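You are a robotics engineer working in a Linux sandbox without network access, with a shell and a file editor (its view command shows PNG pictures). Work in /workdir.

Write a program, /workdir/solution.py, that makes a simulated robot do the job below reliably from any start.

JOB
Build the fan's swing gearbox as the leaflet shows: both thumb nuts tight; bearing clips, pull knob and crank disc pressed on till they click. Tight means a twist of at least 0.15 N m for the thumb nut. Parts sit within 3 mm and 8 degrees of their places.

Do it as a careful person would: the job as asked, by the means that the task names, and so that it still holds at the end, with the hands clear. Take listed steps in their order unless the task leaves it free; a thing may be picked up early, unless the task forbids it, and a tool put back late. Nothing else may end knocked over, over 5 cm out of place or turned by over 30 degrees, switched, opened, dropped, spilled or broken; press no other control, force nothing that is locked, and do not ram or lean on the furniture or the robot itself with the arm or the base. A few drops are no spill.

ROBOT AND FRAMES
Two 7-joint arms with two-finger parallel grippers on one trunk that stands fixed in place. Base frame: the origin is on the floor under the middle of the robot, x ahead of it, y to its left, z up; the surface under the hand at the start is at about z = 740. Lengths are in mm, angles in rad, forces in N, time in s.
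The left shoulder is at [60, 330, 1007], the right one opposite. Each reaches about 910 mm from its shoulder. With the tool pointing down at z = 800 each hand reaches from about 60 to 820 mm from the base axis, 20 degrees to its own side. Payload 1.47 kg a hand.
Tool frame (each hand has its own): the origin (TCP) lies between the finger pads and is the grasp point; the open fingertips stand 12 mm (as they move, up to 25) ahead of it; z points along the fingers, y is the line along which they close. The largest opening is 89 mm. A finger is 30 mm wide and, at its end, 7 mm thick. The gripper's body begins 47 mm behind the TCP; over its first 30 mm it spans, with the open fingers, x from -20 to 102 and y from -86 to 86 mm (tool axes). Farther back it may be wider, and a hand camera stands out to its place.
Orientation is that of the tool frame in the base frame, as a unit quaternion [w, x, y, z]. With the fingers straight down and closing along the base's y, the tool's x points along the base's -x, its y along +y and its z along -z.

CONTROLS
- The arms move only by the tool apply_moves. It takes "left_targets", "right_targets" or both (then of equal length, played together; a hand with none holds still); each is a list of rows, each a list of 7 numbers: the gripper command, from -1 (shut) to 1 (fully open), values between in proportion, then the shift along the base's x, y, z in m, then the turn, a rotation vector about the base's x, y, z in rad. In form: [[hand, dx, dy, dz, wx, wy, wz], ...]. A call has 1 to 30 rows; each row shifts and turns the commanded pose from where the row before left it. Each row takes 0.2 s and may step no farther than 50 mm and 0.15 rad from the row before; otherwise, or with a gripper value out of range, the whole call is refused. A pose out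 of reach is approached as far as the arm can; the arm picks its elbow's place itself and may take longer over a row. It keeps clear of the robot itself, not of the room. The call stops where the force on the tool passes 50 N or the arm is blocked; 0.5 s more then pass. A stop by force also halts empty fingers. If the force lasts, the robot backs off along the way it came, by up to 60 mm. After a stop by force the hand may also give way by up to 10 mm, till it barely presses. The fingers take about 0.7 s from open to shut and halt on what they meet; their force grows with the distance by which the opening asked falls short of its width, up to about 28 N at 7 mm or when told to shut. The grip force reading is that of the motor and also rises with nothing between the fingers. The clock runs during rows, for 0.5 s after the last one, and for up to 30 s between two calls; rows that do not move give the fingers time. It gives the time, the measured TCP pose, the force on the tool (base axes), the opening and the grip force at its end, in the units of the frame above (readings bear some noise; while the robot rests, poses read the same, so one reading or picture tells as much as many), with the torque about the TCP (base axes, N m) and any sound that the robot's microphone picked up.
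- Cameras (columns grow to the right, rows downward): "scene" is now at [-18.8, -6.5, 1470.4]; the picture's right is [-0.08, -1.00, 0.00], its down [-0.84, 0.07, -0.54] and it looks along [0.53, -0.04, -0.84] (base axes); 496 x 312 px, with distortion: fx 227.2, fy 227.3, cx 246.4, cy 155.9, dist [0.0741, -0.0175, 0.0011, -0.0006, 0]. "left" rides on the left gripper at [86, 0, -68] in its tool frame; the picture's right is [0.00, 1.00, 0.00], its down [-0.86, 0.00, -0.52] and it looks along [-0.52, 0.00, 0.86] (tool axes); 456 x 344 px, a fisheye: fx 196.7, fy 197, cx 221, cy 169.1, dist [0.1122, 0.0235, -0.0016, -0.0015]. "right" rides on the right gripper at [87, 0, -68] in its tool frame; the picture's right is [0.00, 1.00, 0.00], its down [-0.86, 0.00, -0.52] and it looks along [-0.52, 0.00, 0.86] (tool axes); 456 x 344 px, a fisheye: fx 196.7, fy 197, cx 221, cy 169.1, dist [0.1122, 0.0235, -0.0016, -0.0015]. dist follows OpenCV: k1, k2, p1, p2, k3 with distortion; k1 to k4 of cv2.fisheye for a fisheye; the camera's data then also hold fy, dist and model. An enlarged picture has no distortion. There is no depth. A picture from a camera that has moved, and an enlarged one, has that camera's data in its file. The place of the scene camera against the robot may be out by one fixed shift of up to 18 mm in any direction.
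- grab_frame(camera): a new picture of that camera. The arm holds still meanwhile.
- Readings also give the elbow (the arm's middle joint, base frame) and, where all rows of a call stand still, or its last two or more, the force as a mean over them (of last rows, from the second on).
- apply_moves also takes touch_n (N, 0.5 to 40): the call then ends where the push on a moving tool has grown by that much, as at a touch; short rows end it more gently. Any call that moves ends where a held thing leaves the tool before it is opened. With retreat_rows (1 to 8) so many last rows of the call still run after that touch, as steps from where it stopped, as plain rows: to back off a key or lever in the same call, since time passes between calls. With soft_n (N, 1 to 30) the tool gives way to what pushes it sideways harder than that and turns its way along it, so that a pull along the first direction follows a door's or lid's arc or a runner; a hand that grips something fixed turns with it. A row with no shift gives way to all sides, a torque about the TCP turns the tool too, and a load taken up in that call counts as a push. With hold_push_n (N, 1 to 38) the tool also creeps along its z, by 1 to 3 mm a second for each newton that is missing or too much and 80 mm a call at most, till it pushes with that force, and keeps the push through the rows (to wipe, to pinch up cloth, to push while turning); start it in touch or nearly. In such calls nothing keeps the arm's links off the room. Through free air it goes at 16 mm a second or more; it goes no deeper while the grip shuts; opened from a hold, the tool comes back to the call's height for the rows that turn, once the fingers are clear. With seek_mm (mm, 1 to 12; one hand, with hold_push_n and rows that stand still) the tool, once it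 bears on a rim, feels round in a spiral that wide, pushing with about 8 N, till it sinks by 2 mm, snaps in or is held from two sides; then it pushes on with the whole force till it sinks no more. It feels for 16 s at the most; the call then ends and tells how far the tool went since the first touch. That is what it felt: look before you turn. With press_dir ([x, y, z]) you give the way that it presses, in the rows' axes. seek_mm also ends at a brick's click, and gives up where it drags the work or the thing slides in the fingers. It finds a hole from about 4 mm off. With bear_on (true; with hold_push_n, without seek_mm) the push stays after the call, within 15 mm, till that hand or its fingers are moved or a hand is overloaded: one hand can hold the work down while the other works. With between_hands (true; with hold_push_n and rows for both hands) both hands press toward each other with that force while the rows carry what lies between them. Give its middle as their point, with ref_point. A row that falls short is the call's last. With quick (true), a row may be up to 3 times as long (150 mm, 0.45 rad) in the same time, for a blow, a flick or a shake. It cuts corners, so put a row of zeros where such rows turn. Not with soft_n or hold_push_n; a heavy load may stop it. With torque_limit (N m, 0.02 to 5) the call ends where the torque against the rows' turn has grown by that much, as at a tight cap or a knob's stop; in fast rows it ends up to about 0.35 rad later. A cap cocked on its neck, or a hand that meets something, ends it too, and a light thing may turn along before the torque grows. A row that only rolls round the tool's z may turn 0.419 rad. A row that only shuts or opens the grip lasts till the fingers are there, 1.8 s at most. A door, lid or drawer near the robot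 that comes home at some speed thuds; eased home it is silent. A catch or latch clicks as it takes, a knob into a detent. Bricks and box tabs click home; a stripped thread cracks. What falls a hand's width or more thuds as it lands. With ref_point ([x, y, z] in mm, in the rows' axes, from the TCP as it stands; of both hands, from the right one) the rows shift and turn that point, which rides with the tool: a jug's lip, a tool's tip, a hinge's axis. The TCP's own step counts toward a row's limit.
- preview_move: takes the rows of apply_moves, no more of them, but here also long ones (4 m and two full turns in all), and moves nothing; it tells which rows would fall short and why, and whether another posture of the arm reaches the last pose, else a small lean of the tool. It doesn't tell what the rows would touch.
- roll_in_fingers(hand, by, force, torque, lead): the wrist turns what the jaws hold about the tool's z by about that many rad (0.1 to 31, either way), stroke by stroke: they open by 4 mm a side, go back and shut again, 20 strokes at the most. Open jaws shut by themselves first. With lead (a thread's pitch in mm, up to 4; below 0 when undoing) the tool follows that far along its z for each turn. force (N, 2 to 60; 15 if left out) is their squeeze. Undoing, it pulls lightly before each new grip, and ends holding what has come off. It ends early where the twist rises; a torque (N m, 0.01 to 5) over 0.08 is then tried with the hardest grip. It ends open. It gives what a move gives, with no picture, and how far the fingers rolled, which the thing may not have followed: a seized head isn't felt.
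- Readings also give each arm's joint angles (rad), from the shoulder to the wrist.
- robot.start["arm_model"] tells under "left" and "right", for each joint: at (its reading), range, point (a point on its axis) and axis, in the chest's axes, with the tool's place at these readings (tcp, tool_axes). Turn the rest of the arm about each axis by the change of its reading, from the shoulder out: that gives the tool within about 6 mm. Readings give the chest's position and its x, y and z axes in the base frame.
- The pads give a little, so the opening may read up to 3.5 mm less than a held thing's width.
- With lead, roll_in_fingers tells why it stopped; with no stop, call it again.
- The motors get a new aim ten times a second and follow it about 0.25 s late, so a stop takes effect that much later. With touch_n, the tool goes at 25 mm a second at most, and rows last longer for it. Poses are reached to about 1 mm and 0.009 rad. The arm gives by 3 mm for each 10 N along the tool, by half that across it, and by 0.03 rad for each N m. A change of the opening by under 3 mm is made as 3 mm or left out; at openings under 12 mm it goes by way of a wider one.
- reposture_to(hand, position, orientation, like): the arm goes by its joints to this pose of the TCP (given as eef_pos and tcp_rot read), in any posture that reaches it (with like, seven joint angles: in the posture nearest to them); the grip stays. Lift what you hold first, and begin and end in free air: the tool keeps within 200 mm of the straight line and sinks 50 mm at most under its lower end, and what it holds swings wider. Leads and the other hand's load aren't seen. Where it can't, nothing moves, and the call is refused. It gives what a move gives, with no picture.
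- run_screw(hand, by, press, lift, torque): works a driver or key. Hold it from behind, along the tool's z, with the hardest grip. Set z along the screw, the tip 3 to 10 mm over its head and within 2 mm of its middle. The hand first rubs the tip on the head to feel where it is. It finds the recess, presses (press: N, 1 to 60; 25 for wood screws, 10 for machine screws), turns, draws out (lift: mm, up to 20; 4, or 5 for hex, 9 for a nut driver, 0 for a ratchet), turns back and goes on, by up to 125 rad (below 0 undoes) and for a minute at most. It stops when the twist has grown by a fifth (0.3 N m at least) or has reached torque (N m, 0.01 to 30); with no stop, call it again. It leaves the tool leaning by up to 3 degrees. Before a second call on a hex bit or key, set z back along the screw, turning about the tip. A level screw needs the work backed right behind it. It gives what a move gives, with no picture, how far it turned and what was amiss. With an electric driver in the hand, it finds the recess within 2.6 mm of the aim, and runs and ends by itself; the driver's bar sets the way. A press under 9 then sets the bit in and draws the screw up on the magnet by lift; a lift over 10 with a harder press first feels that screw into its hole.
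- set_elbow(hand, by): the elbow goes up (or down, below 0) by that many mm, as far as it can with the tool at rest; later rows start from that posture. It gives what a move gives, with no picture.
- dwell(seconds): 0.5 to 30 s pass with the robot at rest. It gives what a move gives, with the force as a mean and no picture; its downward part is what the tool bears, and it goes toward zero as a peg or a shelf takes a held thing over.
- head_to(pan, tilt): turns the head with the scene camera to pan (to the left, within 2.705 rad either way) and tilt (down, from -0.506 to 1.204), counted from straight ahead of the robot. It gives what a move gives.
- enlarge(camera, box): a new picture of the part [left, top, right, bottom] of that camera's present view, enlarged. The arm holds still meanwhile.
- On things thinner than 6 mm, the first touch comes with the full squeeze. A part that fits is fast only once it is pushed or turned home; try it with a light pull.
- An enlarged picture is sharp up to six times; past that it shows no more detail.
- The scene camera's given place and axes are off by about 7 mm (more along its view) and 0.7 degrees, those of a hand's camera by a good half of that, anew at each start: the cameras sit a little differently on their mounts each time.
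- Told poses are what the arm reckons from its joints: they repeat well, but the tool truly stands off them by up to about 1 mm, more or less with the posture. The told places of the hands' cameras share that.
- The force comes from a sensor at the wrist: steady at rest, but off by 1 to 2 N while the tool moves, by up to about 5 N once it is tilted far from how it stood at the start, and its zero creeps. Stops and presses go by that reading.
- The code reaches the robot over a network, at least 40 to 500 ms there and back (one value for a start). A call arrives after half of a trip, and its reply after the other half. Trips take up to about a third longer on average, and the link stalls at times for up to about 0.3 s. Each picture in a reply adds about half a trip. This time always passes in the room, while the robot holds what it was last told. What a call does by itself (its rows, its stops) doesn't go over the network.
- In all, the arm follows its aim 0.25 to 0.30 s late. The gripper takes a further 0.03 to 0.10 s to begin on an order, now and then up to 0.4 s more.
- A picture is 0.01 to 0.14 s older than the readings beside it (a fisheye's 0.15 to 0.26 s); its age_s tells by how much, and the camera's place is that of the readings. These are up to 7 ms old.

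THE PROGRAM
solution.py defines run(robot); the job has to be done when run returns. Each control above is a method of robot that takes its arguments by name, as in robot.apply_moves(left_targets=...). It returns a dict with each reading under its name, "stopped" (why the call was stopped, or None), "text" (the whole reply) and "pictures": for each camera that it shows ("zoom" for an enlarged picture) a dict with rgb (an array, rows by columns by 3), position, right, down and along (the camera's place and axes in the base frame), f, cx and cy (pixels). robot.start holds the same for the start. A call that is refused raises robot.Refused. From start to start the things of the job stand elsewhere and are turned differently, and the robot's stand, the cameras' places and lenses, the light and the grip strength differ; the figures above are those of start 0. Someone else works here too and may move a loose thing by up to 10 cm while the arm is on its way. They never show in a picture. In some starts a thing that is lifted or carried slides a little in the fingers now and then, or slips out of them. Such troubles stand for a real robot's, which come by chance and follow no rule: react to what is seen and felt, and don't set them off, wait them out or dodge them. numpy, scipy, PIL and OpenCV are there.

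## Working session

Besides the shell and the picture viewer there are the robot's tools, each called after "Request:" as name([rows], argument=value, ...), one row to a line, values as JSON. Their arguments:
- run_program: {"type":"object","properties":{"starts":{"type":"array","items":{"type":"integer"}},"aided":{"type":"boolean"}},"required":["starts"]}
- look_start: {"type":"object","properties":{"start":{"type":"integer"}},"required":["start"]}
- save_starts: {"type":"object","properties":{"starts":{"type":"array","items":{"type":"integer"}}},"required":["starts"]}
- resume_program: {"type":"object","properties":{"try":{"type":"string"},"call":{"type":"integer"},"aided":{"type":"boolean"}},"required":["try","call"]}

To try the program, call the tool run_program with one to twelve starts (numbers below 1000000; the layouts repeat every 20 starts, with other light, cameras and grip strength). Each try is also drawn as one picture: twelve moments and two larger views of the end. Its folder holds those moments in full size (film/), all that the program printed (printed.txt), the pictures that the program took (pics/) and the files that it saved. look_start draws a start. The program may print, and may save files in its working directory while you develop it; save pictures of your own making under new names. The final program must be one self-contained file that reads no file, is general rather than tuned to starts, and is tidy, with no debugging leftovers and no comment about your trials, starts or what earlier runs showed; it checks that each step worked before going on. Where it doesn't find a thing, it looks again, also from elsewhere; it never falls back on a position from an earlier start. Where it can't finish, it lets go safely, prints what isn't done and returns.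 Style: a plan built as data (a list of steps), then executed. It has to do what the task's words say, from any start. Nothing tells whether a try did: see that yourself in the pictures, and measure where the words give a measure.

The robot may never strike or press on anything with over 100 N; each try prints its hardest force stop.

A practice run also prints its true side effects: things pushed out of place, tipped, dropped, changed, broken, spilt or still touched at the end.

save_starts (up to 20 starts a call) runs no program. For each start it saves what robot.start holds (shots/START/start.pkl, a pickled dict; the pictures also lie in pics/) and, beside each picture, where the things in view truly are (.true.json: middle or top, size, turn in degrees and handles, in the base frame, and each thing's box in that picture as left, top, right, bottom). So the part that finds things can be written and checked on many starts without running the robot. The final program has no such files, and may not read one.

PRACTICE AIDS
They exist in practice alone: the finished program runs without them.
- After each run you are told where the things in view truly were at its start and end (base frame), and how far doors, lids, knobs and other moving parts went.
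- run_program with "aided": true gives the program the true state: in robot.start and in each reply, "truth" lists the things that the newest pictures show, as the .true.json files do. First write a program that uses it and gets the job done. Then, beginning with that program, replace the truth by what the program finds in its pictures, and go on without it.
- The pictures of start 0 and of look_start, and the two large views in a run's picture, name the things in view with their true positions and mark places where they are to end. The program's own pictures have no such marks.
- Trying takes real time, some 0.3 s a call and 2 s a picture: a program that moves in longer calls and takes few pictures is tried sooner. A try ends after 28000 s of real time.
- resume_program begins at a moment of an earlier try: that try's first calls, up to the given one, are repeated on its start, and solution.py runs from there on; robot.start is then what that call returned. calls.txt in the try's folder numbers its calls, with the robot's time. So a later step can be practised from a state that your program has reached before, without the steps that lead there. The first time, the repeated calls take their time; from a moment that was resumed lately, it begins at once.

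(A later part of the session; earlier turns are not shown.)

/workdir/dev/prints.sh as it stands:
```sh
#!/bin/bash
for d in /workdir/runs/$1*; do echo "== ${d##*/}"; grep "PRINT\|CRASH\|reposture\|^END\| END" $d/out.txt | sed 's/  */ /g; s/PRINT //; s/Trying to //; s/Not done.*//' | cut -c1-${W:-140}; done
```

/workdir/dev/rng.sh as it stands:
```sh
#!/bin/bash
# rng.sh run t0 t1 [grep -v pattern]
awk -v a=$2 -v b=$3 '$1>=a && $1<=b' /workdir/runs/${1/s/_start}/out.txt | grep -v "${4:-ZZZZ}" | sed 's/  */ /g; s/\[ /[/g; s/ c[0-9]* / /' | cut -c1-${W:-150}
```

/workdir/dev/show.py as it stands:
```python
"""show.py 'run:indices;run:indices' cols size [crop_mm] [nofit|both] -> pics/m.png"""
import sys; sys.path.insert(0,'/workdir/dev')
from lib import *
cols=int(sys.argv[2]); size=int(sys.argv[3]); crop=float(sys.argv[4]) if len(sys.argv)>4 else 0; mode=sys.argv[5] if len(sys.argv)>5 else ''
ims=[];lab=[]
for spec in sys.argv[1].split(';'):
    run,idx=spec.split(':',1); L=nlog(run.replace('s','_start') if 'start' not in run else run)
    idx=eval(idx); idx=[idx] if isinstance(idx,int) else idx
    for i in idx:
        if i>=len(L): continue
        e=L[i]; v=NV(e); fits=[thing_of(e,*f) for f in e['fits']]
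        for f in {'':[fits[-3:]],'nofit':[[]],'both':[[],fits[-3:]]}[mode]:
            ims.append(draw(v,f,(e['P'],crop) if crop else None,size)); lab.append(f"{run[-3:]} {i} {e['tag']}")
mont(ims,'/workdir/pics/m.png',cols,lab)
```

Request:
run_program(starts=[420,421,422,423,424,425,426,427,428,429,430,431], aided=true)

```text
start 420: the program ran to its end; ended at 2477 s after 1234 calls; force stops 0; side effects: none; picture: runs/049_start420/film.png
truly, at the start (base frame, mm): steel worm middle [498.0, 210.0, 753.0], turned -137.0 degrees; long steel axle middle [562.0, 209.0, 775.0], turned -90.0 degrees; long steel axle middle [562.0, 165.0, 775.0], turned -90.0 degrees; white worm wheel middle [298.0, -33.0, 756.0], turned 173.0 degrees; yellow double gear middle [418.0, 13.0, 760.0], turned 26.0 degrees; gear spacer middle [418.0, 80.0, 756.0], turned -167.0 degrees; large red gear middle [352.0, -195.0, 757.0], turned -90.0 degrees; clutch sleeve middle [271.0, 23.0, 749.0], turned -90.0 degrees; gear cover middle [464.0, -275.0, 761.0], turned -8.0 degrees; bearing clip middle [412.0, -119.0, 752.0], turned -126.0 degrees; bearing clip middle [513.0, 323.0, 752.0], turned -143.0 degrees; thumb nut middle [640.0, -142.0, 746.0], turned -89.0 degrees; thumb nut middle [552.0, -36.0, 754.0], turned 124.0 degrees; pull knob middle [324.0, -102.0, 758.0], turned -137.0 degrees; crank disc middle [571.0, -134.0, 757.0], turned -93.0 degrees; gear case middle [487.0, -50.0, 774.0], turned -90.0 degrees
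truly, at the end (base frame, mm): steel worm middle [489.0, -3.0, 762.0], turned 90.0 degrees; long steel axle middle [489.0, -75.0, 777.0], turned 11.0 degrees; long steel axle middle [489.0, -24.0, 777.0], turned -3.0 degrees; white worm wheel middle [489.0, -24.0, 766.0], turned -165.0 degrees; yellow double gear middle [488.0, -48.0, 770.0], turned 116.0 degrees; gear spacer middle [489.0, -75.0, 766.0], turned -70.0 degrees; large red gear middle [489.0, -75.0, 779.0], turned 85.0 degrees; clutch sleeve middle [489.0, -24.0, 779.0], turned -109.0 degrees; gear cover middle [512.0, -250.0, 761.0], turned 135.0 degrees; bearing clip middle [507.0, -3.0, 768.0], turned -90.0 degrees; bearing clip middle [469.0, -3.0, 768.0], turned 89.0 degrees; thumb nut middle [640.0, -142.0, 746.0], turned -89.0 degrees; thumb nut middle [552.0, -36.0, 754.0], turned 124.0 degrees; pull knob middle [325.0, -103.0, 758.0], turned -48.0 degrees; crank disc middle [571.0, -134.0, 757.0], turned -93.0 degrees; white plug middle [543.0, 525.0, 746.0], turned 90.0 degrees

start 421: the program ran to its end; ended at 3010 s after 1363 calls; force stops 0; side effects: none; picture: runs/049_start421/film.png
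truly, at the start (base frame, mm): steel worm middle [446.0, 81.0, 753.0], turned -109.0 degrees; long steel axle middle [612.0, 309.0, 775.0], turned -90.0 degrees; long steel axle middle [612.0, 265.0, 775.0], turned -90.0 degrees; white worm wheel middle [632.0, 32.0, 756.0], turned 45.0 degrees; yellow double gear middle [693.0, 166.0, 752.0], turned -18.0 degrees; gear spacer middle [432.0, 423.0, 756.0], turned -83.0 degrees; large red gear middle [402.0, -95.0, 757.0], turned -90.0 degrees; clutch sleeve middle [313.0, 16.0, 747.0], turned -85.0 degrees; gear cover middle [587.0, -175.0, 761.0], turned -90.0 degrees; bearing clip middle [668.0, 309.0, 752.0], turned 151.0 degrees; bearing clip middle [352.0, 201.0, 752.0], turned -146.0 degrees; thumb nut middle [644.0, -146.0, 754.0], turned 168.0 degrees; thumb nut middle [320.0, -289.0, 750.0], turned 69.0 degrees; pull knob middle [456.0, -211.0, 758.0], turned -102.0 degrees; crank disc middle [514.0, -98.0, 757.0], turned 89.0 degrees; gear case middle [537.0, 50.0, 774.0], turned -90.0 degrees
truly, at the end (base frame, mm): steel worm middle [539.0, 95.0, 762.0], turned 89.0 degrees; long steel axle middle [538.0, 23.0, 777.0], turned 72.0 degrees; long steel axle middle [539.0, 74.0, 777.0], turned 110.0 degrees; white worm wheel middle [539.0, 74.0, 766.0], turned 46.0 degrees; yellow double gear middle [539.0, 50.0, 770.0], turned -123.0 degrees; gear spacer middle [538.0, 23.0, 766.0], turned 148.0 degrees; large red gear middle [538.0, 23.0, 779.0], turned 91.0 degrees; clutch sleeve middle [539.0, 74.0, 779.0], turned -155.0 degrees; gear cover middle [539.0, 48.0, 776.0], turned -91.0 degrees; bearing clip middle [520.0, 95.0, 768.0], turned 89.0 degrees; bearing clip middle [558.0, 94.0, 768.0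], turned -91.0 degrees; thumb nut middle [540.0, 119.0, 795.0], turned -119.0 degrees; thumb nut middle [537.0, -23.0, 795.0], turned 17.0 degrees; pull knob middle [539.0, 74.0, 804.0], turned -35.0 degrees; crank disc middle [538.0, 23.0, 798.0], turned -89.0 degrees; purple plug middle [593.0, 541.0, 746.0], turned 90.0 degrees

start 422: the program ran to its end; ended at 2628 s after 1342 calls; force stops 0; side effects: none; picture: runs/049_start422/film.png
truly, at the start (base frame, mm): steel worm middle [694.0, 261.0, 745.0], turned -5.0 degrees; long steel axle middle [612.0, 209.0, 775.0], turned -90.0 degrees; long steel axle middle [612.0, 165.0, 775.0], turned -90.0 degrees; white worm wheel middle [410.0, -7.0, 756.0], turned -66.0 degrees; yellow double gear middle [567.0, 135.0, 760.0], turned 158.0 degrees; gear spacer middle [648.0, 88.0, 756.0], turned 60.0 degrees; large red gear middle [402.0, -195.0, 757.0], turned -90.0 degrees; clutch sleeve middle [505.0, -356.0, 752.0], turned 93.0 degrees; gear cover middle [610.0, -355.0, 761.0], turned 171.0 degrees; bearing clip middle [412.0, 222.0, 752.0], turned -107.0 degrees; bearing clip middle [515.0, 216.0, 752.0], turned -55.0 degrees; thumb nut middle [510.0, -246.0, 754.0], turned -46.0 degrees; thumb nut middle [440.0, -350.0, 754.0], turned -7.0 degrees; pull knob middle [378.0, -65.0, 758.0], turned 64.0 degrees; crank disc middle [600.0, -156.0, 757.0], turned -80.0 degrees; gear case middle [537.0, -50.0, 774.0], turned -90.0 degrees
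truly, at the end (base frame, mm): steel worm middle [540.0, -4.0, 762.0], turned 86.0 degrees; long steel axle middle [535.0, -75.0, 777.0], turned 73.0 degrees; white worm wheel middle [539.0, -25.0, 766.0], turned -74.0 degrees; yellow double gear middle [537.0, -49.0, 770.0], turned 30.0 degrees; large red gear middle [535.0, -75.0, 779.0], turned -175.0 degrees; clutch sleeve middle [539.0, -24.0, 779.0], turned 16.0 degrees; gear cover middle [537.0, -49.0, 776.0], turned -94.0 degrees; bearing clip middle [521.0, -2.0, 768.0], turned 87.0 degrees; bearing clip middle [559.0, -5.0, 768.0], turned 86.0 degrees; thumb nut middle [541.0, 21.0, 795.0], turned 130.0 degrees; thumb nut middle [532.0, -121.0, 795.0], turned -99.0 degrees; pull knob middle [539.0, -24.0, 804.0], turned -38.0 degrees; crank disc middle [535.0, -75.0, 798.0], turned -94.0 degrees; white plug middle [593.0, 525.0, 746.0], turned 90.0 degrees; red plug middle [593.0, 483.0, 746.0], turned 90.0 degrees; purple plug middle [593.0, 441.0, 746.0], turned 90.0 degrees

start 423: the program ran to its end; ended at 2986 s after 1396 calls; force stops 0; side effects: none; picture: runs/049_start423/film.png
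truly, at the start (base frame, mm): steel worm middle [468.0, 38.0, 753.0], turned -139.0 degrees; long steel axle middle [662.0, 259.0, 775.0], turned -90.0 degrees; long steel axle middle [662.0, 215.0, 775.0], turned -90.0 degrees; white worm wheel middle [715.0, 29.0, 756.0], turned 140.0 degrees; yellow double gear middle [514.0, -100.0, 760.0], turned 36.0 degrees; gear spacer middle [614.0, 375.0, 756.0], turned -88.0 degrees; large red gear middle [452.0, -145.0, 757.0], turned -90.0 degrees; clutch sleeve middle [683.0, -36.0, 752.0], turned -146.0 degrees; gear cover middle [609.0, -305.0, 761.0], turned -98.0 degrees; bearing clip middle [414.0, 244.0, 752.0], turned 16.0 degrees; bearing clip middle [554.0, 338.0, 752.0], turned 74.0 degrees; thumb nut middle [515.0, -373.0, 754.0], turned 131.0 degrees; thumb nut middle [390.0, -326.0, 754.0], turned -156.0 degrees; pull knob middle [518.0, -42.0, 758.0], turned 75.0 degrees; crank disc middle [403.0, -103.0, 757.0], turned 3.0 degrees; blue work board middle [552.0, 0.0, 750.0], turned -90.0 degrees
truly, at the end (base frame, mm): steel worm middle [589.0, 48.0, 762.0], turned 90.0 degrees; long steel axle middle [589.0, -24.0, 777.0], turned -31.0 degrees; white worm wheel middle [589.0, 27.0, 766.0], turned 34.0 degrees; yellow double gear middle [589.0, 3.0, 770.0], turned 170.0 degrees; gear spacer middle [588.0, -24.0, 766.0], turned -25.0 degrees; large red gear middle [589.0, -24.0, 779.0], turned 58.0 degrees; gear cover middle [589.0, 1.0, 776.0], turned -91.0 degrees; bearing clip middle [608.0, 47.0, 768.0], turned 89.0 degrees; bearing clip middle [570.0, 48.0, 768.0], turned -90.0 degrees; thumb nut middle [589.0, 72.0, 795.0], turned -17.0 degrees; thumb nut middle [588.0, -70.0, 795.0],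 turned 89.0 degrees; pull knob middle [589.0, 27.0, 804.0], turned 47.0 degrees; crank disc middle [588.0, -24.0, 798.0], turned -91.0 degrees; white plug middle [643.0, 575.0, 746.0], turned 90.0 degrees; red plug middle [643.0, 533.0, 746.0], turned 90.0 degrees; purple plug middle [643.0, 491.0, 746.0], turned 90.0 degrees

start 424: the program ran to its end; ended at 2393 s after 1146 calls; force stops 0; side effects: none; picture: runs/049_start424/film.png
truly, at the start (base frame, mm): steel worm middle [660.0, 331.0, 753.0], turned 58.0 degrees; long steel axle middle [612.0, 259.0, 775.0], turned -90.0 degrees; long steel axle middle [612.0, 215.0, 775.0], turned -90.0 degrees; white worm wheel middle [312.0, 233.0, 752.0], turned -6.0 degrees; yellow double gear middle [428.0, -32.0, 760.0], turned -84.0 degrees; gear spacer middle [367.0, 328.0, 756.0], turned 147.0 degrees; large red gear middle [402.0, -145.0, 757.0], turned -90.0 degrees; clutch sleeve middle [671.0, -125.0, 752.0], turned -87.0 degrees; gear cover middle [561.0, -321.0, 761.0], turned 84.0 degrees; bearing clip middle [592.0, 325.0, 752.0], turned 149.0 degrees; bearing clip middle [362.0, 147.0, 752.0], turned -84.0 degrees; thumb nut middle [609.0, -12.0, 754.0], turned -139.0 degrees; thumb nut middle [338.0, -124.0, 754.0], turned 28.0 degrees; pull knob middle [673.0, -84.0, 758.0], turned -57.0 degrees; crank disc middle [486.0, -334.0, 757.0], turned -155.0 degrees; blue work board middle [502.0, 0.0, 750.0], turned -90.0 degrees
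truly, at the end (base frame, mm): steel worm middle [538.0, 47.0, 762.0], turned -91.0 degrees; long steel axle middle [536.0, -26.0, 777.0], turned 73.0 degrees; long steel axle middle [537.0, 26.0, 777.0], turned -141.0 degrees; white worm wheel middle [537.0, 25.0, 766.0], turned -14.0 degrees; yellow double gear middle [537.0, 2.0, 770.0], turned 50.0 degrees; gear spacer middle [536.0, -26.0, 766.0], turned -21.0 degrees; large red gear middle [536.0, -25.0, 779.0], turned -137.0 degrees; clutch sleeve middle [537.0, 25.0, 779.0], turned 92.0 degrees; gear cover middle [537.0, 0.0, 776.0], turned -91.0 degrees; bearing clip middle [519.0, 47.0, 768.0], turned 89.0 degrees; bearing clip middle [557.0, 46.0, 768.0], turned -91.0 degrees; thumb nut middle [538.0, 71.0, 795.0], turned -163.0 degrees; thumb nut middle [535.0, -71.0, 795.0], turned -71.0 degrees; pull knob middle [537.0, 25.0, 804.0], turned 145.0 degrees; crank disc middle [536.0, -26.0, 798.0], turned -91.0 degrees; white plug middle [593.0, 575.0, 746.0], turned 90.0 degrees

start 425: the program ran to its end; ended at 2187 s after 1001 calls; force stops 0; side effects: none; picture: runs/049_start425/film.png
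truly, at the start (base frame, mm): steel worm middle [556.0, -49.0, 753.0], turned 106.0 degrees; long steel axle middle [512.0, 259.0, 775.0], turned -90.0 degrees; short brass axle middle [512.0, 171.0, 765.0], turned -90.0 degrees; long steel axle middle [512.0, 215.0, 775.0], turned -90.0 degrees; white worm wheel middle [406.0, -160.0, 756.0], turned -163.0 degrees; yellow double gear middle [293.0, 48.0, 760.0], turned 162.0 degrees; gear spacer middle [553.0, 165.0, 756.0], turned 36.0 degrees; large red gear middle [302.0, -145.0, 757.0], turned -90.0 degrees; clutch sleeve middle [386.0, 113.0, 752.0], turned 77.0 degrees; gear cover middle [284.0, -69.0, 761.0], turned 8.0 degrees; bearing clip middle [287.0, 278.0, 752.0], turned -117.0 degrees; bearing clip middle [280.0, 346.0, 752.0], turned -126.0 degrees; thumb nut middle [560.0, -214.0, 754.0], turned 165.0 degrees; thumb nut middle [545.0, -121.0, 754.0], turned -16.0 degrees; pull knob middle [499.0, -7.0, 758.0], turned 168.0 degrees; crank disc middle [427.0, -246.0, 757.0], turned -173.0 degrees
truly, at the end (base frame, mm): steel worm middle [439.0, 46.0, 762.0], turned -90.0 degrees; long steel axle middle [441.0, -26.0, 777.0], turned 164.0 degrees; long steel axle middle [441.0, 25.0, 777.0], turned 151.0 degrees; white worm wheel middle [440.0, 25.0, 767.0], turned -179.0 degrees; yellow double gear middle [439.0, 1.0, 770.0], turned -168.0 degrees; gear spacer middle [440.0, -26.0, 767.0], turned -1.0 degrees; large red gear middle [441.0, -26.0, 779.0], turned 105.0 degrees; clutch sleeve middle [441.0, 25.0, 780.0], turned -44.0 degrees; gear cover middle [459.0, -1.0, 783.0], turned -90.0 degrees; bearing clip middle [458.0, 46.0, 768.0], turned 89.0 degrees; bearing clip middle [420.0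, 46.0, 768.0], turned 90.0 degrees; thumb nut middle [560.0, -214.0, 754.0], turned 165.0 degrees; thumb nut middle [545.0, -121.0, 754.0], turned -16.0 degrees; pull knob middle [499.0, -6.0, 758.0], turned 79.0 degrees; crank disc middle [427.0, -246.0, 757.0], turned -173.0 degrees; white plug middle [493.0, 575.0, 746.0], turned 90.0 degrees

start 426: the program ran to its end; ended at 2374 s after 1112 calls; force stops 0; side effects: none; picture: runs/049_start426/film.png
truly, at the start (base frame, mm): steel worm middle [476.0, -22.0, 753.0], turned 128.0 degrees; long steel axle middle [662.0, 309.0, 775.0], turned -90.0 degrees; long steel axle middle [662.0, 265.0, 775.0], turned -90.0 degrees; white worm wheel middle [642.0, 403.0, 756.0], turned 34.0 degrees; yellow double gear middle [482.0, 407.0, 760.0], turned -173.0 degrees; gear spacer middle [496.0, 283.0, 756.0], turned 144.0 degrees; large red gear middle [452.0, -95.0, 757.0], turned -90.0 degrees; clutch sleeve middle [408.0, 10.0, 752.0], turned 138.0 degrees; gear cover middle [645.0, -223.0, 761.0], turned 165.0 degrees; bearing clip middle [401.0, -24.0, 752.0], turned -65.0 degrees; bearing clip middle [378.0, 216.0, 752.0], turned -170.0 degrees; thumb nut middle [516.0, -86.0, 754.0], turned -79.0 degrees; thumb nut middle [529.0, -318.0, 754.0], turned -39.0 degrees; pull knob middle [623.0, -68.0, 758.0], turned -35.0 degrees; crank disc middle [666.0, -11.0, 757.0], turned -61.0 degrees; blue work board middle [552.0, 50.0, 750.0], turned -90.0 degrees
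truly, at the end (base frame, mm): steel worm middle [589.0, 94.0, 762.0], turned -91.0 degrees; long steel axle middle [587.0, 23.0, 777.0], turned 83.0 degrees; long steel axle middle [588.0, 73.0, 777.0], turned 71.0 degrees; white worm wheel middle [588.0, 73.0, 766.0], turned -87.0 degrees; yellow double gear middle [587.0, 49.0, 770.0], turned -28.0 degrees; gear spacer middle [587.0, 23.0, 766.0], turned -126.0 degrees; large red gear middle [587.0, 22.0, 779.0], turned -118.0 degrees; clutch sleeve middle [588.0, 74.0, 779.0], turned 61.0 degrees; gear cover middle [588.0, 48.0, 776.0], turned -91.0 degrees; bearing clip middle [569.0, 95.0, 768.0], turned 89.0 degrees; bearing clip middle [607.0, 94.0, 768.0], turned 89.0 degrees; thumb nut middle [589.0, 119.0, 795.0], turned 178.0 degrees; thumb nut middle [586.0, -23.0, 795.0], turned -77.0 degrees; pull knob middle [588.0, 73.0, 804.0], turned -58.0 degrees; crank disc middle [587.0, 22.0, 798.0], turned -92.0 degrees; purple plug middle [643.0, 541.0, 746.0], turned 90.0 degrees

start 427: the program ran to its end; ended at 2669 s after 1184 calls; force stops 0; side effects: none; picture: runs/049_start427/film.png
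truly, at the start (base frame, mm): steel worm middle [714.0, -4.0, 753.0], turned -176.0 degrees; long steel axle middle [712.0, 309.0, 775.0], turned -90.0 degrees; long steel axle middle [712.0, 265.0, 775.0], turned -90.0 degrees; white worm wheel middle [413.0, 43.0, 753.0], turned -164.0 degrees; yellow double gear middle [431.0, 227.0, 760.0], turned 103.0 degrees; gear spacer middle [701.0, 176.0, 756.0], turned 54.0 degrees; large red gear middle [502.0, -95.0, 757.0], turned -90.0 degrees; gear cover middle [626.0, -263.0, 761.0], turned 77.0 degrees; bearing clip middle [501.0, 148.0, 752.0], turned -117.0 degrees; bearing clip middle [498.0, 66.0, 752.0], turned -61.0 degrees; thumb nut middle [473.0, -234.0, 754.0], turned 118.0 degrees; thumb nut middle [759.0, -87.0, 754.0], turned -34.0 degrees; pull knob middle [424.0, -166.0, 758.0], turned -146.0 degrees; crank disc middle [538.0, -337.0, 757.0], turned -53.0 degrees; blue work board middle [602.0, 50.0, 750.0], turned -90.0 degrees; gear case middle [637.0, 50.0, 774.0], turned -90.0 degrees
truly, at the end (base frame, mm): steel worm middle [638.0, 96.0, 762.0], turned 87.0 degrees; long steel axle middle [634.0, 24.0, 777.0], turned 71.0 degrees; white worm wheel middle [637.0, 75.0, 766.0], turned -78.0 degrees; yellow double gear middle [636.0, 51.0, 770.0], turned -128.0 degrees; large red gear middle [635.0, 24.0, 779.0], turned -15.0 degrees; gear cover middle [636.0, 49.0, 776.0], turned 87.0 degrees; bearing clip middle [657.0, 95.0, 768.0], turned -93.0 degrees; bearing clip middle [619.0, 97.0, 768.0], turned 87.0 degrees; thumb nut middle [632.0, -21.0, 795.0], turned -167.0 degrees; thumb nut middle [639.0, 120.0, 795.0], turned -53.0 degrees; pull knob middle [637.0, 75.0, 804.0], turned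 -67.0 degrees; crank disc middle [634.0, 24.0, 798.0], turned -94.0 degrees; purple plug middle [693.0, 541.0, 746.0], turned 90.0 degrees; red plug middle [693.0, 583.0, 746.0], turned 90.0 degrees; white plug middle [693.0, 625.0, 746.0], turned 90.0 degrees

start 428: the program ran to its end; ended at 2931 s after 1415 calls; force stops 0; side effects: none; picture: runs/049_start428/film.png
truly, at the start (base frame, mm): steel worm middle [551.0, 1.0, 753.0], turned -87.0 degrees; long steel axle middle [512.0, 259.0, 775.0], turned -90.0 degrees; short brass axle middle [512.0, 171.0, 765.0], turned -90.0 degrees; long steel axle middle [512.0, 215.0, 775.0], turned -90.0 degrees; white worm wheel middle [349.0, 272.0, 756.0], turned -99.0 degrees; yellow double gear middle [258.0, 36.0, 760.0], turned -136.0 degrees; gear spacer middle [573.0, 137.0, 756.0], turned -37.0 degrees; large red gear middle [302.0, -145.0, 757.0], turned -90.0 degrees; clutch sleeve middle [319.0, -55.0, 752.0], turned 57.0 degrees; gear cover middle [356.0, -302.0, 761.0], turned 8.0 degrees; bearing clip middle [454.0, 376.0, 752.0], turned -10.0 degrees; bearing clip middle [542.0, 92.0, 752.0], turned -78.0 degrees; thumb nut middle [568.0, -205.0, 754.0], turned 65.0 degrees; thumb nut middle [458.0, 113.0, 754.0], turned 34.0 degrees; pull knob middle [267.0, -213.0, 758.0], turned -108.0 degrees; crank disc middle [223.0, -263.0, 756.0], turned 128.0 degrees
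truly, at the end (base frame, mm): steel worm middle [434.0, 46.0, 762.0], turned -90.0 degrees; long steel axle middle [434.0, -26.0, 777.0], turned -145.0 degrees; white worm wheel middle [434.0, 25.0, 766.0], turned 68.0 degrees; yellow double gear middle [434.0, 0.0, 770.0], turned 134.0 degrees; gear spacer middle [433.0, -26.0, 766.0], turned 75.0 degrees; large red gear middle [433.0, -26.0, 779.0], turned 103.0 degrees; clutch sleeve middle [434.0, 25.0, 779.0], turned -76.0 degrees; gear cover middle [434.0, -1.0, 776.0], turned 89.0 degrees; bearing clip middle [415.0, 46.0, 768.0], turned 89.0 degrees; bearing clip middle [453.0, 46.0, 768.0], turned 89.0 degrees; thumb nut middle [433.0, -72.0, 795.0], turned 124.0 degrees; thumb nut middle [435.0, 70.0, 795.0], turned 19.0 degrees; pull knob middle [434.0, 25.0, 804.0], turned -35.0 degrees; crank disc middle [434.0, -26.0, 798.0], turned -87.0 degrees; white plug middle [493.0, 575.0, 746.0], turned 90.0 degrees; red plug middle [493.0, 533.0, 746.0], turned 90.0 degrees

start 429: the program ran to its end; ended at 1441 s after 749 calls; force stops 0; side effects: none; picture: runs/049_start429/film.png
truly, at the start (base frame, mm): steel worm middle [390.0, 151.0, 753.0], turned -151.0 degrees; long steel axle middle [662.0, 209.0, 775.0], turned -90.0 degrees; long steel axle middle [662.0, 165.0, 775.0], turned -90.0 degrees; white worm wheel middle [380.0, -126.0, 756.0], turned 91.0 degrees; yellow double gear middle [458.0, 315.0, 760.0], turned 52.0 degrees; gear spacer middle [363.0, 211.0, 748.0], turned -110.0 degrees; large red gear middle [452.0, -195.0, 757.0], turned -90.0 degrees; gear cover middle [717.0, -32.0, 761.0], turned 89.0 degrees; bearing clip middle [544.0, 334.0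, 752.0], turned -160.0 degrees; bearing clip middle [406.0, 225.0, 752.0], turned -66.0 degrees; thumb nut middle [526.0, -395.0, 754.0], turned -45.0 degrees; thumb nut middle [585.0, -176.0, 754.0], turned 66.0 degrees; pull knob middle [444.0, -400.0, 758.0], turned -12.0 degrees; crank disc middle [499.0, -107.0, 757.0], turned 35.0 degrees; blue work board middle [552.0, -50.0, 750.0], turned -90.0 degrees; gear case middle [587.0, -50.0, 774.0], turned -90.0 degrees
truly, at the end (base frame, mm): steel worm middle [588.0, -2.0, 762.0], turned 90.0 degrees; long steel axle middle [474.0, -9.0, 751.0], turned 120.0 degrees; long steel axle middle [588.0, -24.0, 764.0], turned 36.0 degrees; white worm wheel middle [380.0, -126.0, 756.0], turned 91.0 degrees; yellow double gear middle [458.0, 315.0, 760.0], turned 52.0 degrees; gear spacer middle [363.0, 211.0, 748.0], turned -110.0 degrees; large red gear middle [452.0, -195.0, 757.0], turned -90.0 degrees; gear cover middle [717.0, -32.0, 761.0], turned 89.0 degrees; bearing clip middle [568.0, -2.0, 768.0], turned 90.0 degrees; bearing clip middle [606.0, -2.0, 768.0], turned -90.0 degrees; thumb nut middle [526.0, -395.0, 754.0], turned -45.0 degrees; thumb nut middle [585.0, -176.0, 754.0], turned 66.0 degrees; pull knob middle [445.0, -399.0, 758.0], turned 77.0 degrees; crank disc middle [498.0, -107.0, 757.0], turned 36.0 degrees; white plug middle [643.0, 525.0, 746.0], turned 90.0 degrees; red plug middle [643.0, 483.0, 746.0], turned 90.0 degrees

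start 430: the program ran to its end; ended at 1767 s after 798 calls; force stops 0; side effects: none; picture: runs/049_start430/film.png
truly, at the start (base frame, mm): steel worm middle [337.0, 48.0, 753.0], turned -90.0 degrees; long steel axle middle [612.0, 259.0, 775.0], turned -90.0 degrees; long steel axle middle [612.0, 215.0, 775.0], turned -90.0 degrees; white worm wheel middle [662.0, 128.0, 756.0], turned 10.0 degrees; yellow double gear middle [622.0, 8.0, 760.0], turned -170.0 degrees; gear spacer middle [478.0, 291.0, 756.0], turned -64.0 degrees; large red gear middle [402.0, -145.0, 757.0], turned -90.0 degrees; clutch sleeve middle [482.0, -119.0, 752.0], turned -98.0 degrees; gear cover middle [529.0, -346.0, 761.0], turned -14.0 degrees; bearing clip middle [474.0, -75.0, 752.0], turned 135.0 degrees; bearing clip middle [531.0, 189.0, 752.0], turned 5.0 degrees; thumb nut middle [593.0, 130.0, 754.0], turned 0.0 degrees; thumb nut middle [425.0, -97.0, 754.0], turned -145.0 degrees; pull knob middle [610.0, -80.0, 758.0], turned -84.0 degrees; crank disc middle [360.0, -328.0, 757.0], turned -86.0 degrees; blue work board middle [502.0, 0.0, 750.0], turned -90.0 degrees
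truly, at the end (base frame, mm): steel worm middle [538.0, 49.0, 762.0], turned -91.0 degrees; white worm wheel middle [662.0, 128.0, 756.0], turned 10.0 degrees; yellow double gear middle [619.0, 79.0, 760.0], turned -170.0 degrees; gear spacer middle [478.0, 291.0, 756.0], turned -64.0 degrees; large red gear middle [402.0, -145.0, 757.0], turned -90.0 degrees; clutch sleeve middle [482.0, -119.0, 752.0], turned -98.0 degrees; gear cover middle [529.0, -346.0, 761.0], turned -14.0 degrees; bearing clip middle [422.0, 38.0, 754.0], turned 120.0 degrees; bearing clip middle [559.0, 31.0, 760.0], turned -99.0 degrees; thumb nut middle [593.0, 130.0, 754.0], turned 0.0 degrees; thumb nut middle [425.0, -97.0, 754.0], turned -145.0 degrees; pull knob middle [612.0, -80.0, 758.0], turned 6.0 degrees; crank disc middle [360.0, -328.0, 757.0], turned -86.0 degrees; white plug middle [593.0, 575.0, 746.0], turned 90.0 degrees; red plug middle [593.0, 533.0, 746.0], turned 90.0 degrees; purple plug middle [593.0, 491.0, 746.0], turned 90.0 degrees

start 431: the program ran to its end; ended at 2644 s after 1317 calls; force stops 0; side effects: none; picture: runs/049_start431/film.png
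truly, at the start (base frame, mm): steel worm middle [286.0, 251.0, 753.0], turned -95.0 degrees; long steel axle middle [512.0, 259.0, 775.0], turned -90.0 degrees; long steel axle middle [512.0, 215.0, 775.0], turned -90.0 degrees; white worm wheel middle [252.0, 342.0, 756.0], turned 98.0 degrees; yellow double gear middle [561.0, 312.0, 760.0], turned -165.0 degrees; gear spacer middle [306.0, 186.0, 756.0], turned 23.0 degrees; large red gear middle [302.0, -145.0, 757.0], turned -90.0 degrees; clutch sleeve middle [379.0, 84.0, 752.0], turned 151.0 degrees; gear cover middle [525.0, -211.0, 761.0], turned -77.0 degrees; bearing clip middle [264.0, 113.0, 752.0], turned 106.0 degrees; bearing clip middle [499.0, 81.0, 752.0], turned 6.0 degrees; thumb nut middle [331.0, -3.0, 754.0], turned 119.0 degrees; thumb nut middle [317.0, 79.0, 754.0], turned -27.0 degrees; pull knob middle [293.0, -93.0, 758.0], turned 144.0 degrees; crank disc middle [229.0, 3.0, 757.0], turned -125.0 degrees; gear case middle [437.0, 0.0, 774.0], turned -90.0 degrees
truly, at the end (base frame, mm): steel worm middle [437.0, 48.0, 762.0], turned 87.0 degrees; long steel axle middle [434.0, -24.0, 777.0], turned 117.0 degrees; white worm wheel middle [436.0, 27.0, 766.0], turned -140.0 degrees; yellow double gear middle [435.0, 4.0, 770.0], turned -78.0 degrees; gear spacer middle [434.0, -24.0, 766.0], turned -121.0 degrees; large red gear middle [434.0, -24.0, 779.0], turned 41.0 degrees; clutch sleeve middle [436.0, 27.0, 779.0], turned -71.0 degrees; gear cover middle [434.0, 1.0, 776.0], turned 87.0 degrees; bearing clip middle [456.0, 47.0, 768.0], turned -93.0 degrees; bearing clip middle [418.0, 49.0, 768.0], turned -93.0 degrees; thumb nut middle [438.0, 73.0, 795.0], turned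 -38.0 degrees; thumb nut middle [431.0, -69.0, 795.0], turned -125.0 degrees; pull knob middle [436.0, 27.0, 804.0], turned -59.0 degrees; crank disc middle [434.0, -24.0, 798.0], turned -93.0 degrees; white plug middle [493.0, 575.0, 746.0], turned 90.0 degrees; red plug middle [493.0, 533.0, 746.0], turned 90.0 degrees
```

```bash
cd /workdir; dev/prints.sh 049 | grep -v "set_elbow\| then" | cut -c1-150
```

```text
== 049_start420
1159 c578 v158 put on the clutch sleeve: TEST DROP.
1211 c604 v164 put on the clutch sleeve: TEST DROP.
1414 c700 v185 put on the cover: TEST DROP.
1734 c862 v224 put on the cover: the gear cover does not come to lie so that it can be fitted.
1761 c875 v227 put on the cover: the gear cover is not where it was.
1944 c969 v250 put on the cover: the gear cover is not where it was.
2028 c1012 v260 put on the cover: the gear cover is not where it was.
2111 c1054 v271 put on the cover: the gear cover slipped from the fingers.
2149 c1073 v276 put on the cover: the gear cover slipped from the fingers.
2469 c1233 v315 put on the cover: the gear cover does not come to lie so that it can be fitted.
2469 c1233 v315 Stopped: 8 attempts to put on the cover failed. 
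2477 c1234 v315 END real 3711 cpu 428
== 049_start421
 811 c358 v96 put on the second bearing clip: the bearing clip slipped from the fingers.
1142 c554 v148 put on the double gear: the yellow double gear is not where it was.
1386 c689 v181 put on the clutch sleeve: TEST DROP.
1537 c749 v193 put on the clutch sleeve: TEST DROP.
1730 c846 v214 put on the cover: TEST DROP.
1858 c885 v223 reposture_to left aim [ 379.5 279.5 1060.1] yaw 116 tilt 0 is [ 379.5 279.5 1060.1] yaw 116 tilt 0 [ 0.36 -0.54 -0.16 2.26 -0
1875 c892 v223 put on the cover: the left hand does not get to its goal.
1906 c907 v225 reposture_to left aim [ 379.6 280.7 1059.4] yaw -136 tilt 0 is [ 379.6 280.7 1059.4] yaw -136 tilt 0 [ 0.27 -0.54 -0.09 2.27 
1917 c913 v225 put on the cover: the left hand does not get to its goal.
1961 c935 v228 reposture_to right aim [ 380.9 -279.7 1060. ] yaw 139 tilt -0 is [ 380.9 -279.7 1060. ] yaw 139 tilt -0 [-0.22 -0.55 0.28 2.2
1976 c944 v228 put on the cover: the right hand does not get to its goal.
2011 c962 v230 reposture_to right aim [ 379.8 -280.2 1060.4] yaw -113 tilt -0 is [ 379.8 -280.2 1060.4] yaw -113 tilt -0 [-0.15 -0.55 0.23 2
2031 c972 v230 put on the cover: the right hand does not get to its goal.
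2896 c1305 v293 put on the crank disc: the crank disc slipped from the fingers.
3010 c1363 v307 END real 5072 cpu 546
== 049_start422
 866 c468 v125 put in the second steel axle: the long steel axle slipped from the fingers.
 960 c518 v137 put in the second steel axle: the long steel axle slipped from the fingers.
1313 c732 v194 put on the clutch sleeve: TEST DROP.
1379 c763 v200 put on the clutch sleeve: TEST DROP.
1616 c886 v224 put on the first thumb nut: TEST DROP.
1735 c942 v236 put on the first thumb nut: TEST DROP.
2628 c1342 v301 END real 4825 cpu 373
== 049_start423
1208 c633 v160 put on the red gear: the large red gear is not where it was.
1240 c651 v165 put on the red gear: the large red gear is not where it was.
1405 c744 v189 put on the cover: TEST DROP.
1616 c828 v208 put on the first thumb nut: TEST DROP.
1659 c851 v212 put on the first thumb nut: TEST DROP.
2066 c1027 v234 put on the first thumb nut: the thumb nut does not go into its seat.
2426 c1154 v260 put on the second thumb nut: the thumb nut is not where it was.
2986 c1396 v308 END real 5608 cpu 469
== 049_start424
 668 c338 v94 put in the brass axle: the short brass axle slipped from the fingers.
 709 c361 v101 put in the brass axle: the fingers did not shut on the short brass axle.
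 748 c383 v108 put in the brass axle: the fingers did not shut on the short brass axle.
 809 c405 v114 put in the brass axle: the short brass axle slipped from the fingers.
 850 c426 v121 put in the brass axle: the short brass axle slipped from the fingers.
1075 c552 v156 put on the worm wheel: the white worm wheel slipped from the fingers.
1435 c766 v207 put on the cover: TEST DROP.
2176 c1031 v261 put on the pull knob: TEST DROP.
2393 c1146 v286 END real 4220 cpu 395
== 049_start425
1268 c686 v173 put on the red gear: the large red gear slipped from the fingers.
1469 c801 v197 put on the cover: TEST DROP.
1580 c835 v207 put on the cover: the fingers did not shut on the gear cover.
1682 c866 v217 put on the cover: the gear cover is not where it was.
1777 c891 v227 put on the cover: the fingers did not shut on the gear cover.
1873 c915 v237 put on the cover: the gear cover is not where it was.
1964 c938 v247 put on the cover: the gear cover is not where it was.
2064 c964 v257 put on the cover: the gear cover is not where it was.
2181 c1000 v267 put on the cover: the fingers did not shut on the gear cover.
2181 c1000 v267 Stopped: 8 attempts to put on the cover failed. 
2187 c1001 v267 END real 3683 cpu 826
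== 049_start426
 770 c373 v101 put in the brass axle: TEST DROP.
 884 c420 v114 put in the brass axle: the fingers did not shut on the short brass axle.
 927 c441 v121 put in the brass axle: the fingers met something on their way to the short brass axle.
 997 c478 v129 put in the brass axle: TEST DROP.
1462 c738 v200 put on the clutch sleeve: TEST DROP.
2374 c1112 v277 END real 4190 cpu 372
== 049_start427
 510 c202 v64 lay the worm in its bearings: the steel worm slipped from the fingers.
 862 c383 v107 put in the brass axle: TEST DROP.
 938 c414 v115 put in the brass axle: TEST DROP.
1372 c632 v168 put on the spacer: TEST DROP.
2669 c1184 v277 END real 4695 cpu 373
== 049_start428
 798 c387 v110 put in the first steel axle: TEST DROP.
 850 c418 v118 put in the first steel axle: TEST DROP.
 937 c454 v129 put in the first steel axle: the fingers did not shut on the long steel axle.
1032 c502 v145 put in the first steel axle: something is in the way of the hand.
1146 c554 v158 reposture_to left aim [ 380.7 280. 1059.4] yaw -1 tilt 0 is [ 380.7 280. 1059.4] yaw -1 tilt 0 [-1.77 0.89 2.36 2.22 -0.58 1.
1202 c581 v162 put in the first steel axle: something is in the way of the hand.
1326 c646 v183 put in the first steel axle: something is in the way of the hand.
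2814 c1384 v325 put on the crank disc: the crank disc is not in its seat.
2931 c1415 v332 END real 5591 cpu 631
== 049_start429
 786 c400 v110 put in the first steel axle: TEST DROP.
 835 c430 v118 put in the first steel axle: TEST DROP.
 938 c492 v132 put in the first steel axle: something is in the way of the hand.
1062 c550 v151 put in the first steel axle: something is in the way of the hand.
1181 c615 v168 put in the first steel axle: something is in the way of the hand.
1268 c659 v179 put in the first steel axle: something is in the way of the hand.
1332 c692 v188 put in the first steel axle: something is in the way of the hand.
1404 c730 v197 put in the first steel axle: something is in the way of the hand.
1404 c730 v197 Stopped: 8 attempts to put in the first steel axle failed. 
1441 c749 v200 END real 2378 cpu 268
== 049_start430
 589 c270 v79 put on the first bearing clip: TEST DROP.
 688 c322 v89 put on the first bearing clip: TEST DROP.
 733 c346 v96 put on the first bearing clip: the bearing clip slipped from the fingers.
 932 c428 v108 put on the first bearing clip: the bearing clip does not go into its seat.
1125 c512 v119 put on the first bearing clip: the bearing clip does not go into its seat.
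1325 c599 v130 put on the first bearing clip: the bearing clip does not go into its seat.
1535 c694 v141 put on the first bearing clip: the bearing clip does not go into its seat.
1732 c784 v152 put on the first bearing clip: the bearing clip does not go into its seat.
1732 c784 v152 Stopped: 8 attempts to put on the first bearing clip failed. 
1767 c798 v155 END real 3747 cpu 281
== 049_start431
 513 c227 v73 put on the first bearing clip: TEST DROP.
 608 c273 v85 put on the first bearing clip: TEST DROP.
 681 c322 v93 reposture_to left aim [ 379.5 279.9 1059.6] yaw 175 tilt 0 is [ 379.5 279.9 1059.6] yaw 175 tilt 0 [-2.06 0.73 2.49 2.25 -0.41
2644 c1317 v299 END real 4922 cpu 496
```

```bash
cd /workdir && python3 dev/show.py '049s420:186,187,188,190,227;049s424:96,97,99,106,114;049s423:159,160,165;049s425:205,206,207;049s429:112,113,132;049s430:81,82,108;049s428:112,113' 6 280; W=170 dev/rng.sh 049s424 668 860 "set_elbow\| then\|track review" | head -48
```

```text
 668 v94 STOPPED apply_moves stopped in row 4 (left hand): the held thing left the tool; the commanded pose is now the measured one
 668 v94 PRINT Trying to put in the brass axle: the short brass axle slipped from the fingers.
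 678 v97 locate short brass axle at [604. 178.3 752.6] lean 50 yaw -43.5 err [-42. 8.3 1.6] ev [0.42 0.02 114.12] merit 0.3 no 1.6s
 685 v99 locate short brass axle at [645.4 169.7 750.9] lean 90 yaw 47.5 err [-0.6 -0.3 -0.1] ev [0.68 0.96 176.56] merit 9.5 OK 2.2s
 685 v99 grasp short brass axle 10.80 left w6 o20 pitch 60 tip [3.9 0. 21.8] tool [657. 182.3 776.1] yaw -132 tilt -30 1.3s
 685 v99 grasp short brass axle none 0.2s
 697 v100 track glance short brass axle at [645.5 170. 750.9] lean 90 yaw -132.3 err [-0.5 -0. -0.1] ev [0.77 0.93 101.17] moved [0.05 0.29 0. ]
 703 v100 feel free tips [-173.2 111.6 16.8] miss [-0.4 0.4 0.1] F [-0.6 0.3 -0.1]
 703 v101 track glance short brass axle at [645.1 169.7 750.9] lean 90 yaw -132.3 err [-0.9 -0.3 -0.1] ev [0.68 0.54 72.1 ] moved [-0.33 -0.27 0. ]
 705 v101 feel TOUCH tips [-172.6 111.9 7.8] miss [0.2 0. 1.3] F [-0.7 0.7 0.4]
 709 v101 PRINT Trying to put in the brass axle: the fingers did not shut on the short brass axle.
 722 v104 locate short brass axle at [612.6 172. 757. ] lean 0 yaw 40.3 err [-33.4 3. 6. ] ev [0.38 0.04 90.61] merit 0.0 no 1.5s
 729 v106 locate short brass axle at [646. 168.9 750.9] lean 90 yaw 46.8 err [0. -0.1 -0.1] ev [0.76 0.97 188.33] merit 11.0 OK 2.0s
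 729 v106 grasp short brass axle 13.28 left w6 o20 pitch 60 tip [3.9 0. 21.8] tool [657.8 181.3 776.1] yaw -133 tilt -30 1.5s
 729 v106 grasp short brass axle none 0.4s
 736 v107 track glance short brass axle at [646. 169. 750.9] lean 90 yaw -133.1 err [0. 0. -0.1] ev [0.77 0.94 102.41] moved [-0. 0.16 0. ]
 742 v107 feel free tips [-172.3 112. 16.4] miss [-0.5 0.5 -0.3] F [-0.6 0.4 -0.1]
 742 v108 track glance short brass axle at [645.8 168.6 750.9] lean 90 yaw -133.1 err [-0.2 -0.4 -0.1] ev [0.68 0.54 72.01] moved [-0.24 -0.45 0. ]
 744 v108 feel TOUCH tips [-171.5 112.7 7.6] miss [0.3 0.1 1.1] F [-0.8 0.2 0.4]
 748 v108 PRINT Trying to put in the brass axle: the fingers did not shut on the short brass axle.
 761 v111 locate short brass axle at [627.2 169.5 750.9] lean 90 yaw 29.6 err [-12.8 -7.5 -0.1] ev [0.54 0.76 124.12] merit 5.5 OK 2.8s
 761 v111 grasp short brass axle none 1.8s
 761 v111 grasp short brass axle 14.60 left w6 o20 pitch -113 tip [-3. 0. 41.5] tool [640.4 176.9 776.7] yaw 30 tilt -22 28.9s
 790 v112 track glance short brass axle at [632.5 172.7 750.9] lean 90 yaw 29.9 err [-7.5 -4.3 -0.1] ev [0.56 0.76 71.62] moved [5.22 3.25 0. ]
 797 v112 feel free tips [-184.6 116.6 15.5] miss [-0.5 0.2 0.5] F [0.6 -0.9 0.8]
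 798 v113 feel free tips [-184.9 116.6 5.9] miss [-0.5 0.4 0.3] F [0.6 -0.8 0.7]
 799 v113 opening 5.9 asked 0 N 27.1
 802 v114 load [-0.5 -0. -6. ] pitch 3.1 [0.44 0.44 67.43] err [-9.1 -5.7 5.3]
 802 v114 goal [410.9 68.8 772.1] yaw 135 tilt -26 lean 90 5.7s
 809 v114 HEARD heard: thud
 809 v114 STOPPED apply_moves stopped in row 15 (left hand): the held thing left the tool; the commanded pose is now the measured one
 809 v114 PRINT Trying to put in the brass axle: the short brass axle slipped from the fingers.
 820 v117 locate short brass axle at [612.3 169.1 757. ] lean 0 yaw -251.1 err ? ev [0.41 0.03 91.21] merit 0.3 no 1.7s
 827 v119 locate short brass axle at [513.2 97.9 750.9] lean 90 yaw 85.3 err [0.2 -0.1 -0.1] ev [0.79 0.96 165.79] merit 10.6 OK 2.6s
 827 v119 grasp short brass axle 7.68 left w6 o20 pitch -30 tip [-10.2 0. 17.2] tool [515. 119.3 773.5] yaw 85 tilt 60 1.8s
 827 v119 grasp short brass axle none 0.7s
 836 v120 track glance short brass axle at [513.1 97.8 750.9] lean 90 yaw 85.5 err [0.1 -0.2 -0.1] ev [0.83 0.93 100.78] moved [-0.14 -0.03 0. ]
 844 v120 feel free tips [-96.7 -23.7 22.2] miss [0.5 -0.8 -0.4] F [0. 0.4 -0.1]
 844 v121 track glance short brass axle at [513.4 97.8 750.9] lean 90 yaw 85.2 err [0.4 -0.2 -0.1] ev [0.78 0.91 96.26] moved [0.26 -0.05 0. ]
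 846 v121 feel TOUCH tips [-96.6 -23.6 13. ] miss [0.3 -0.8 0. ] F [-0.1 0.4 0. ]
 848 v121 opening 5.9 asked 0 N 26.4
 850 v121 STOPPED apply_moves stopped in row 4 (left hand): the held thing left the tool; the commanded pose is now the measured one
 850 v121 PRINT Trying to put in the brass axle: the short brass axle slipped from the fingers.
```

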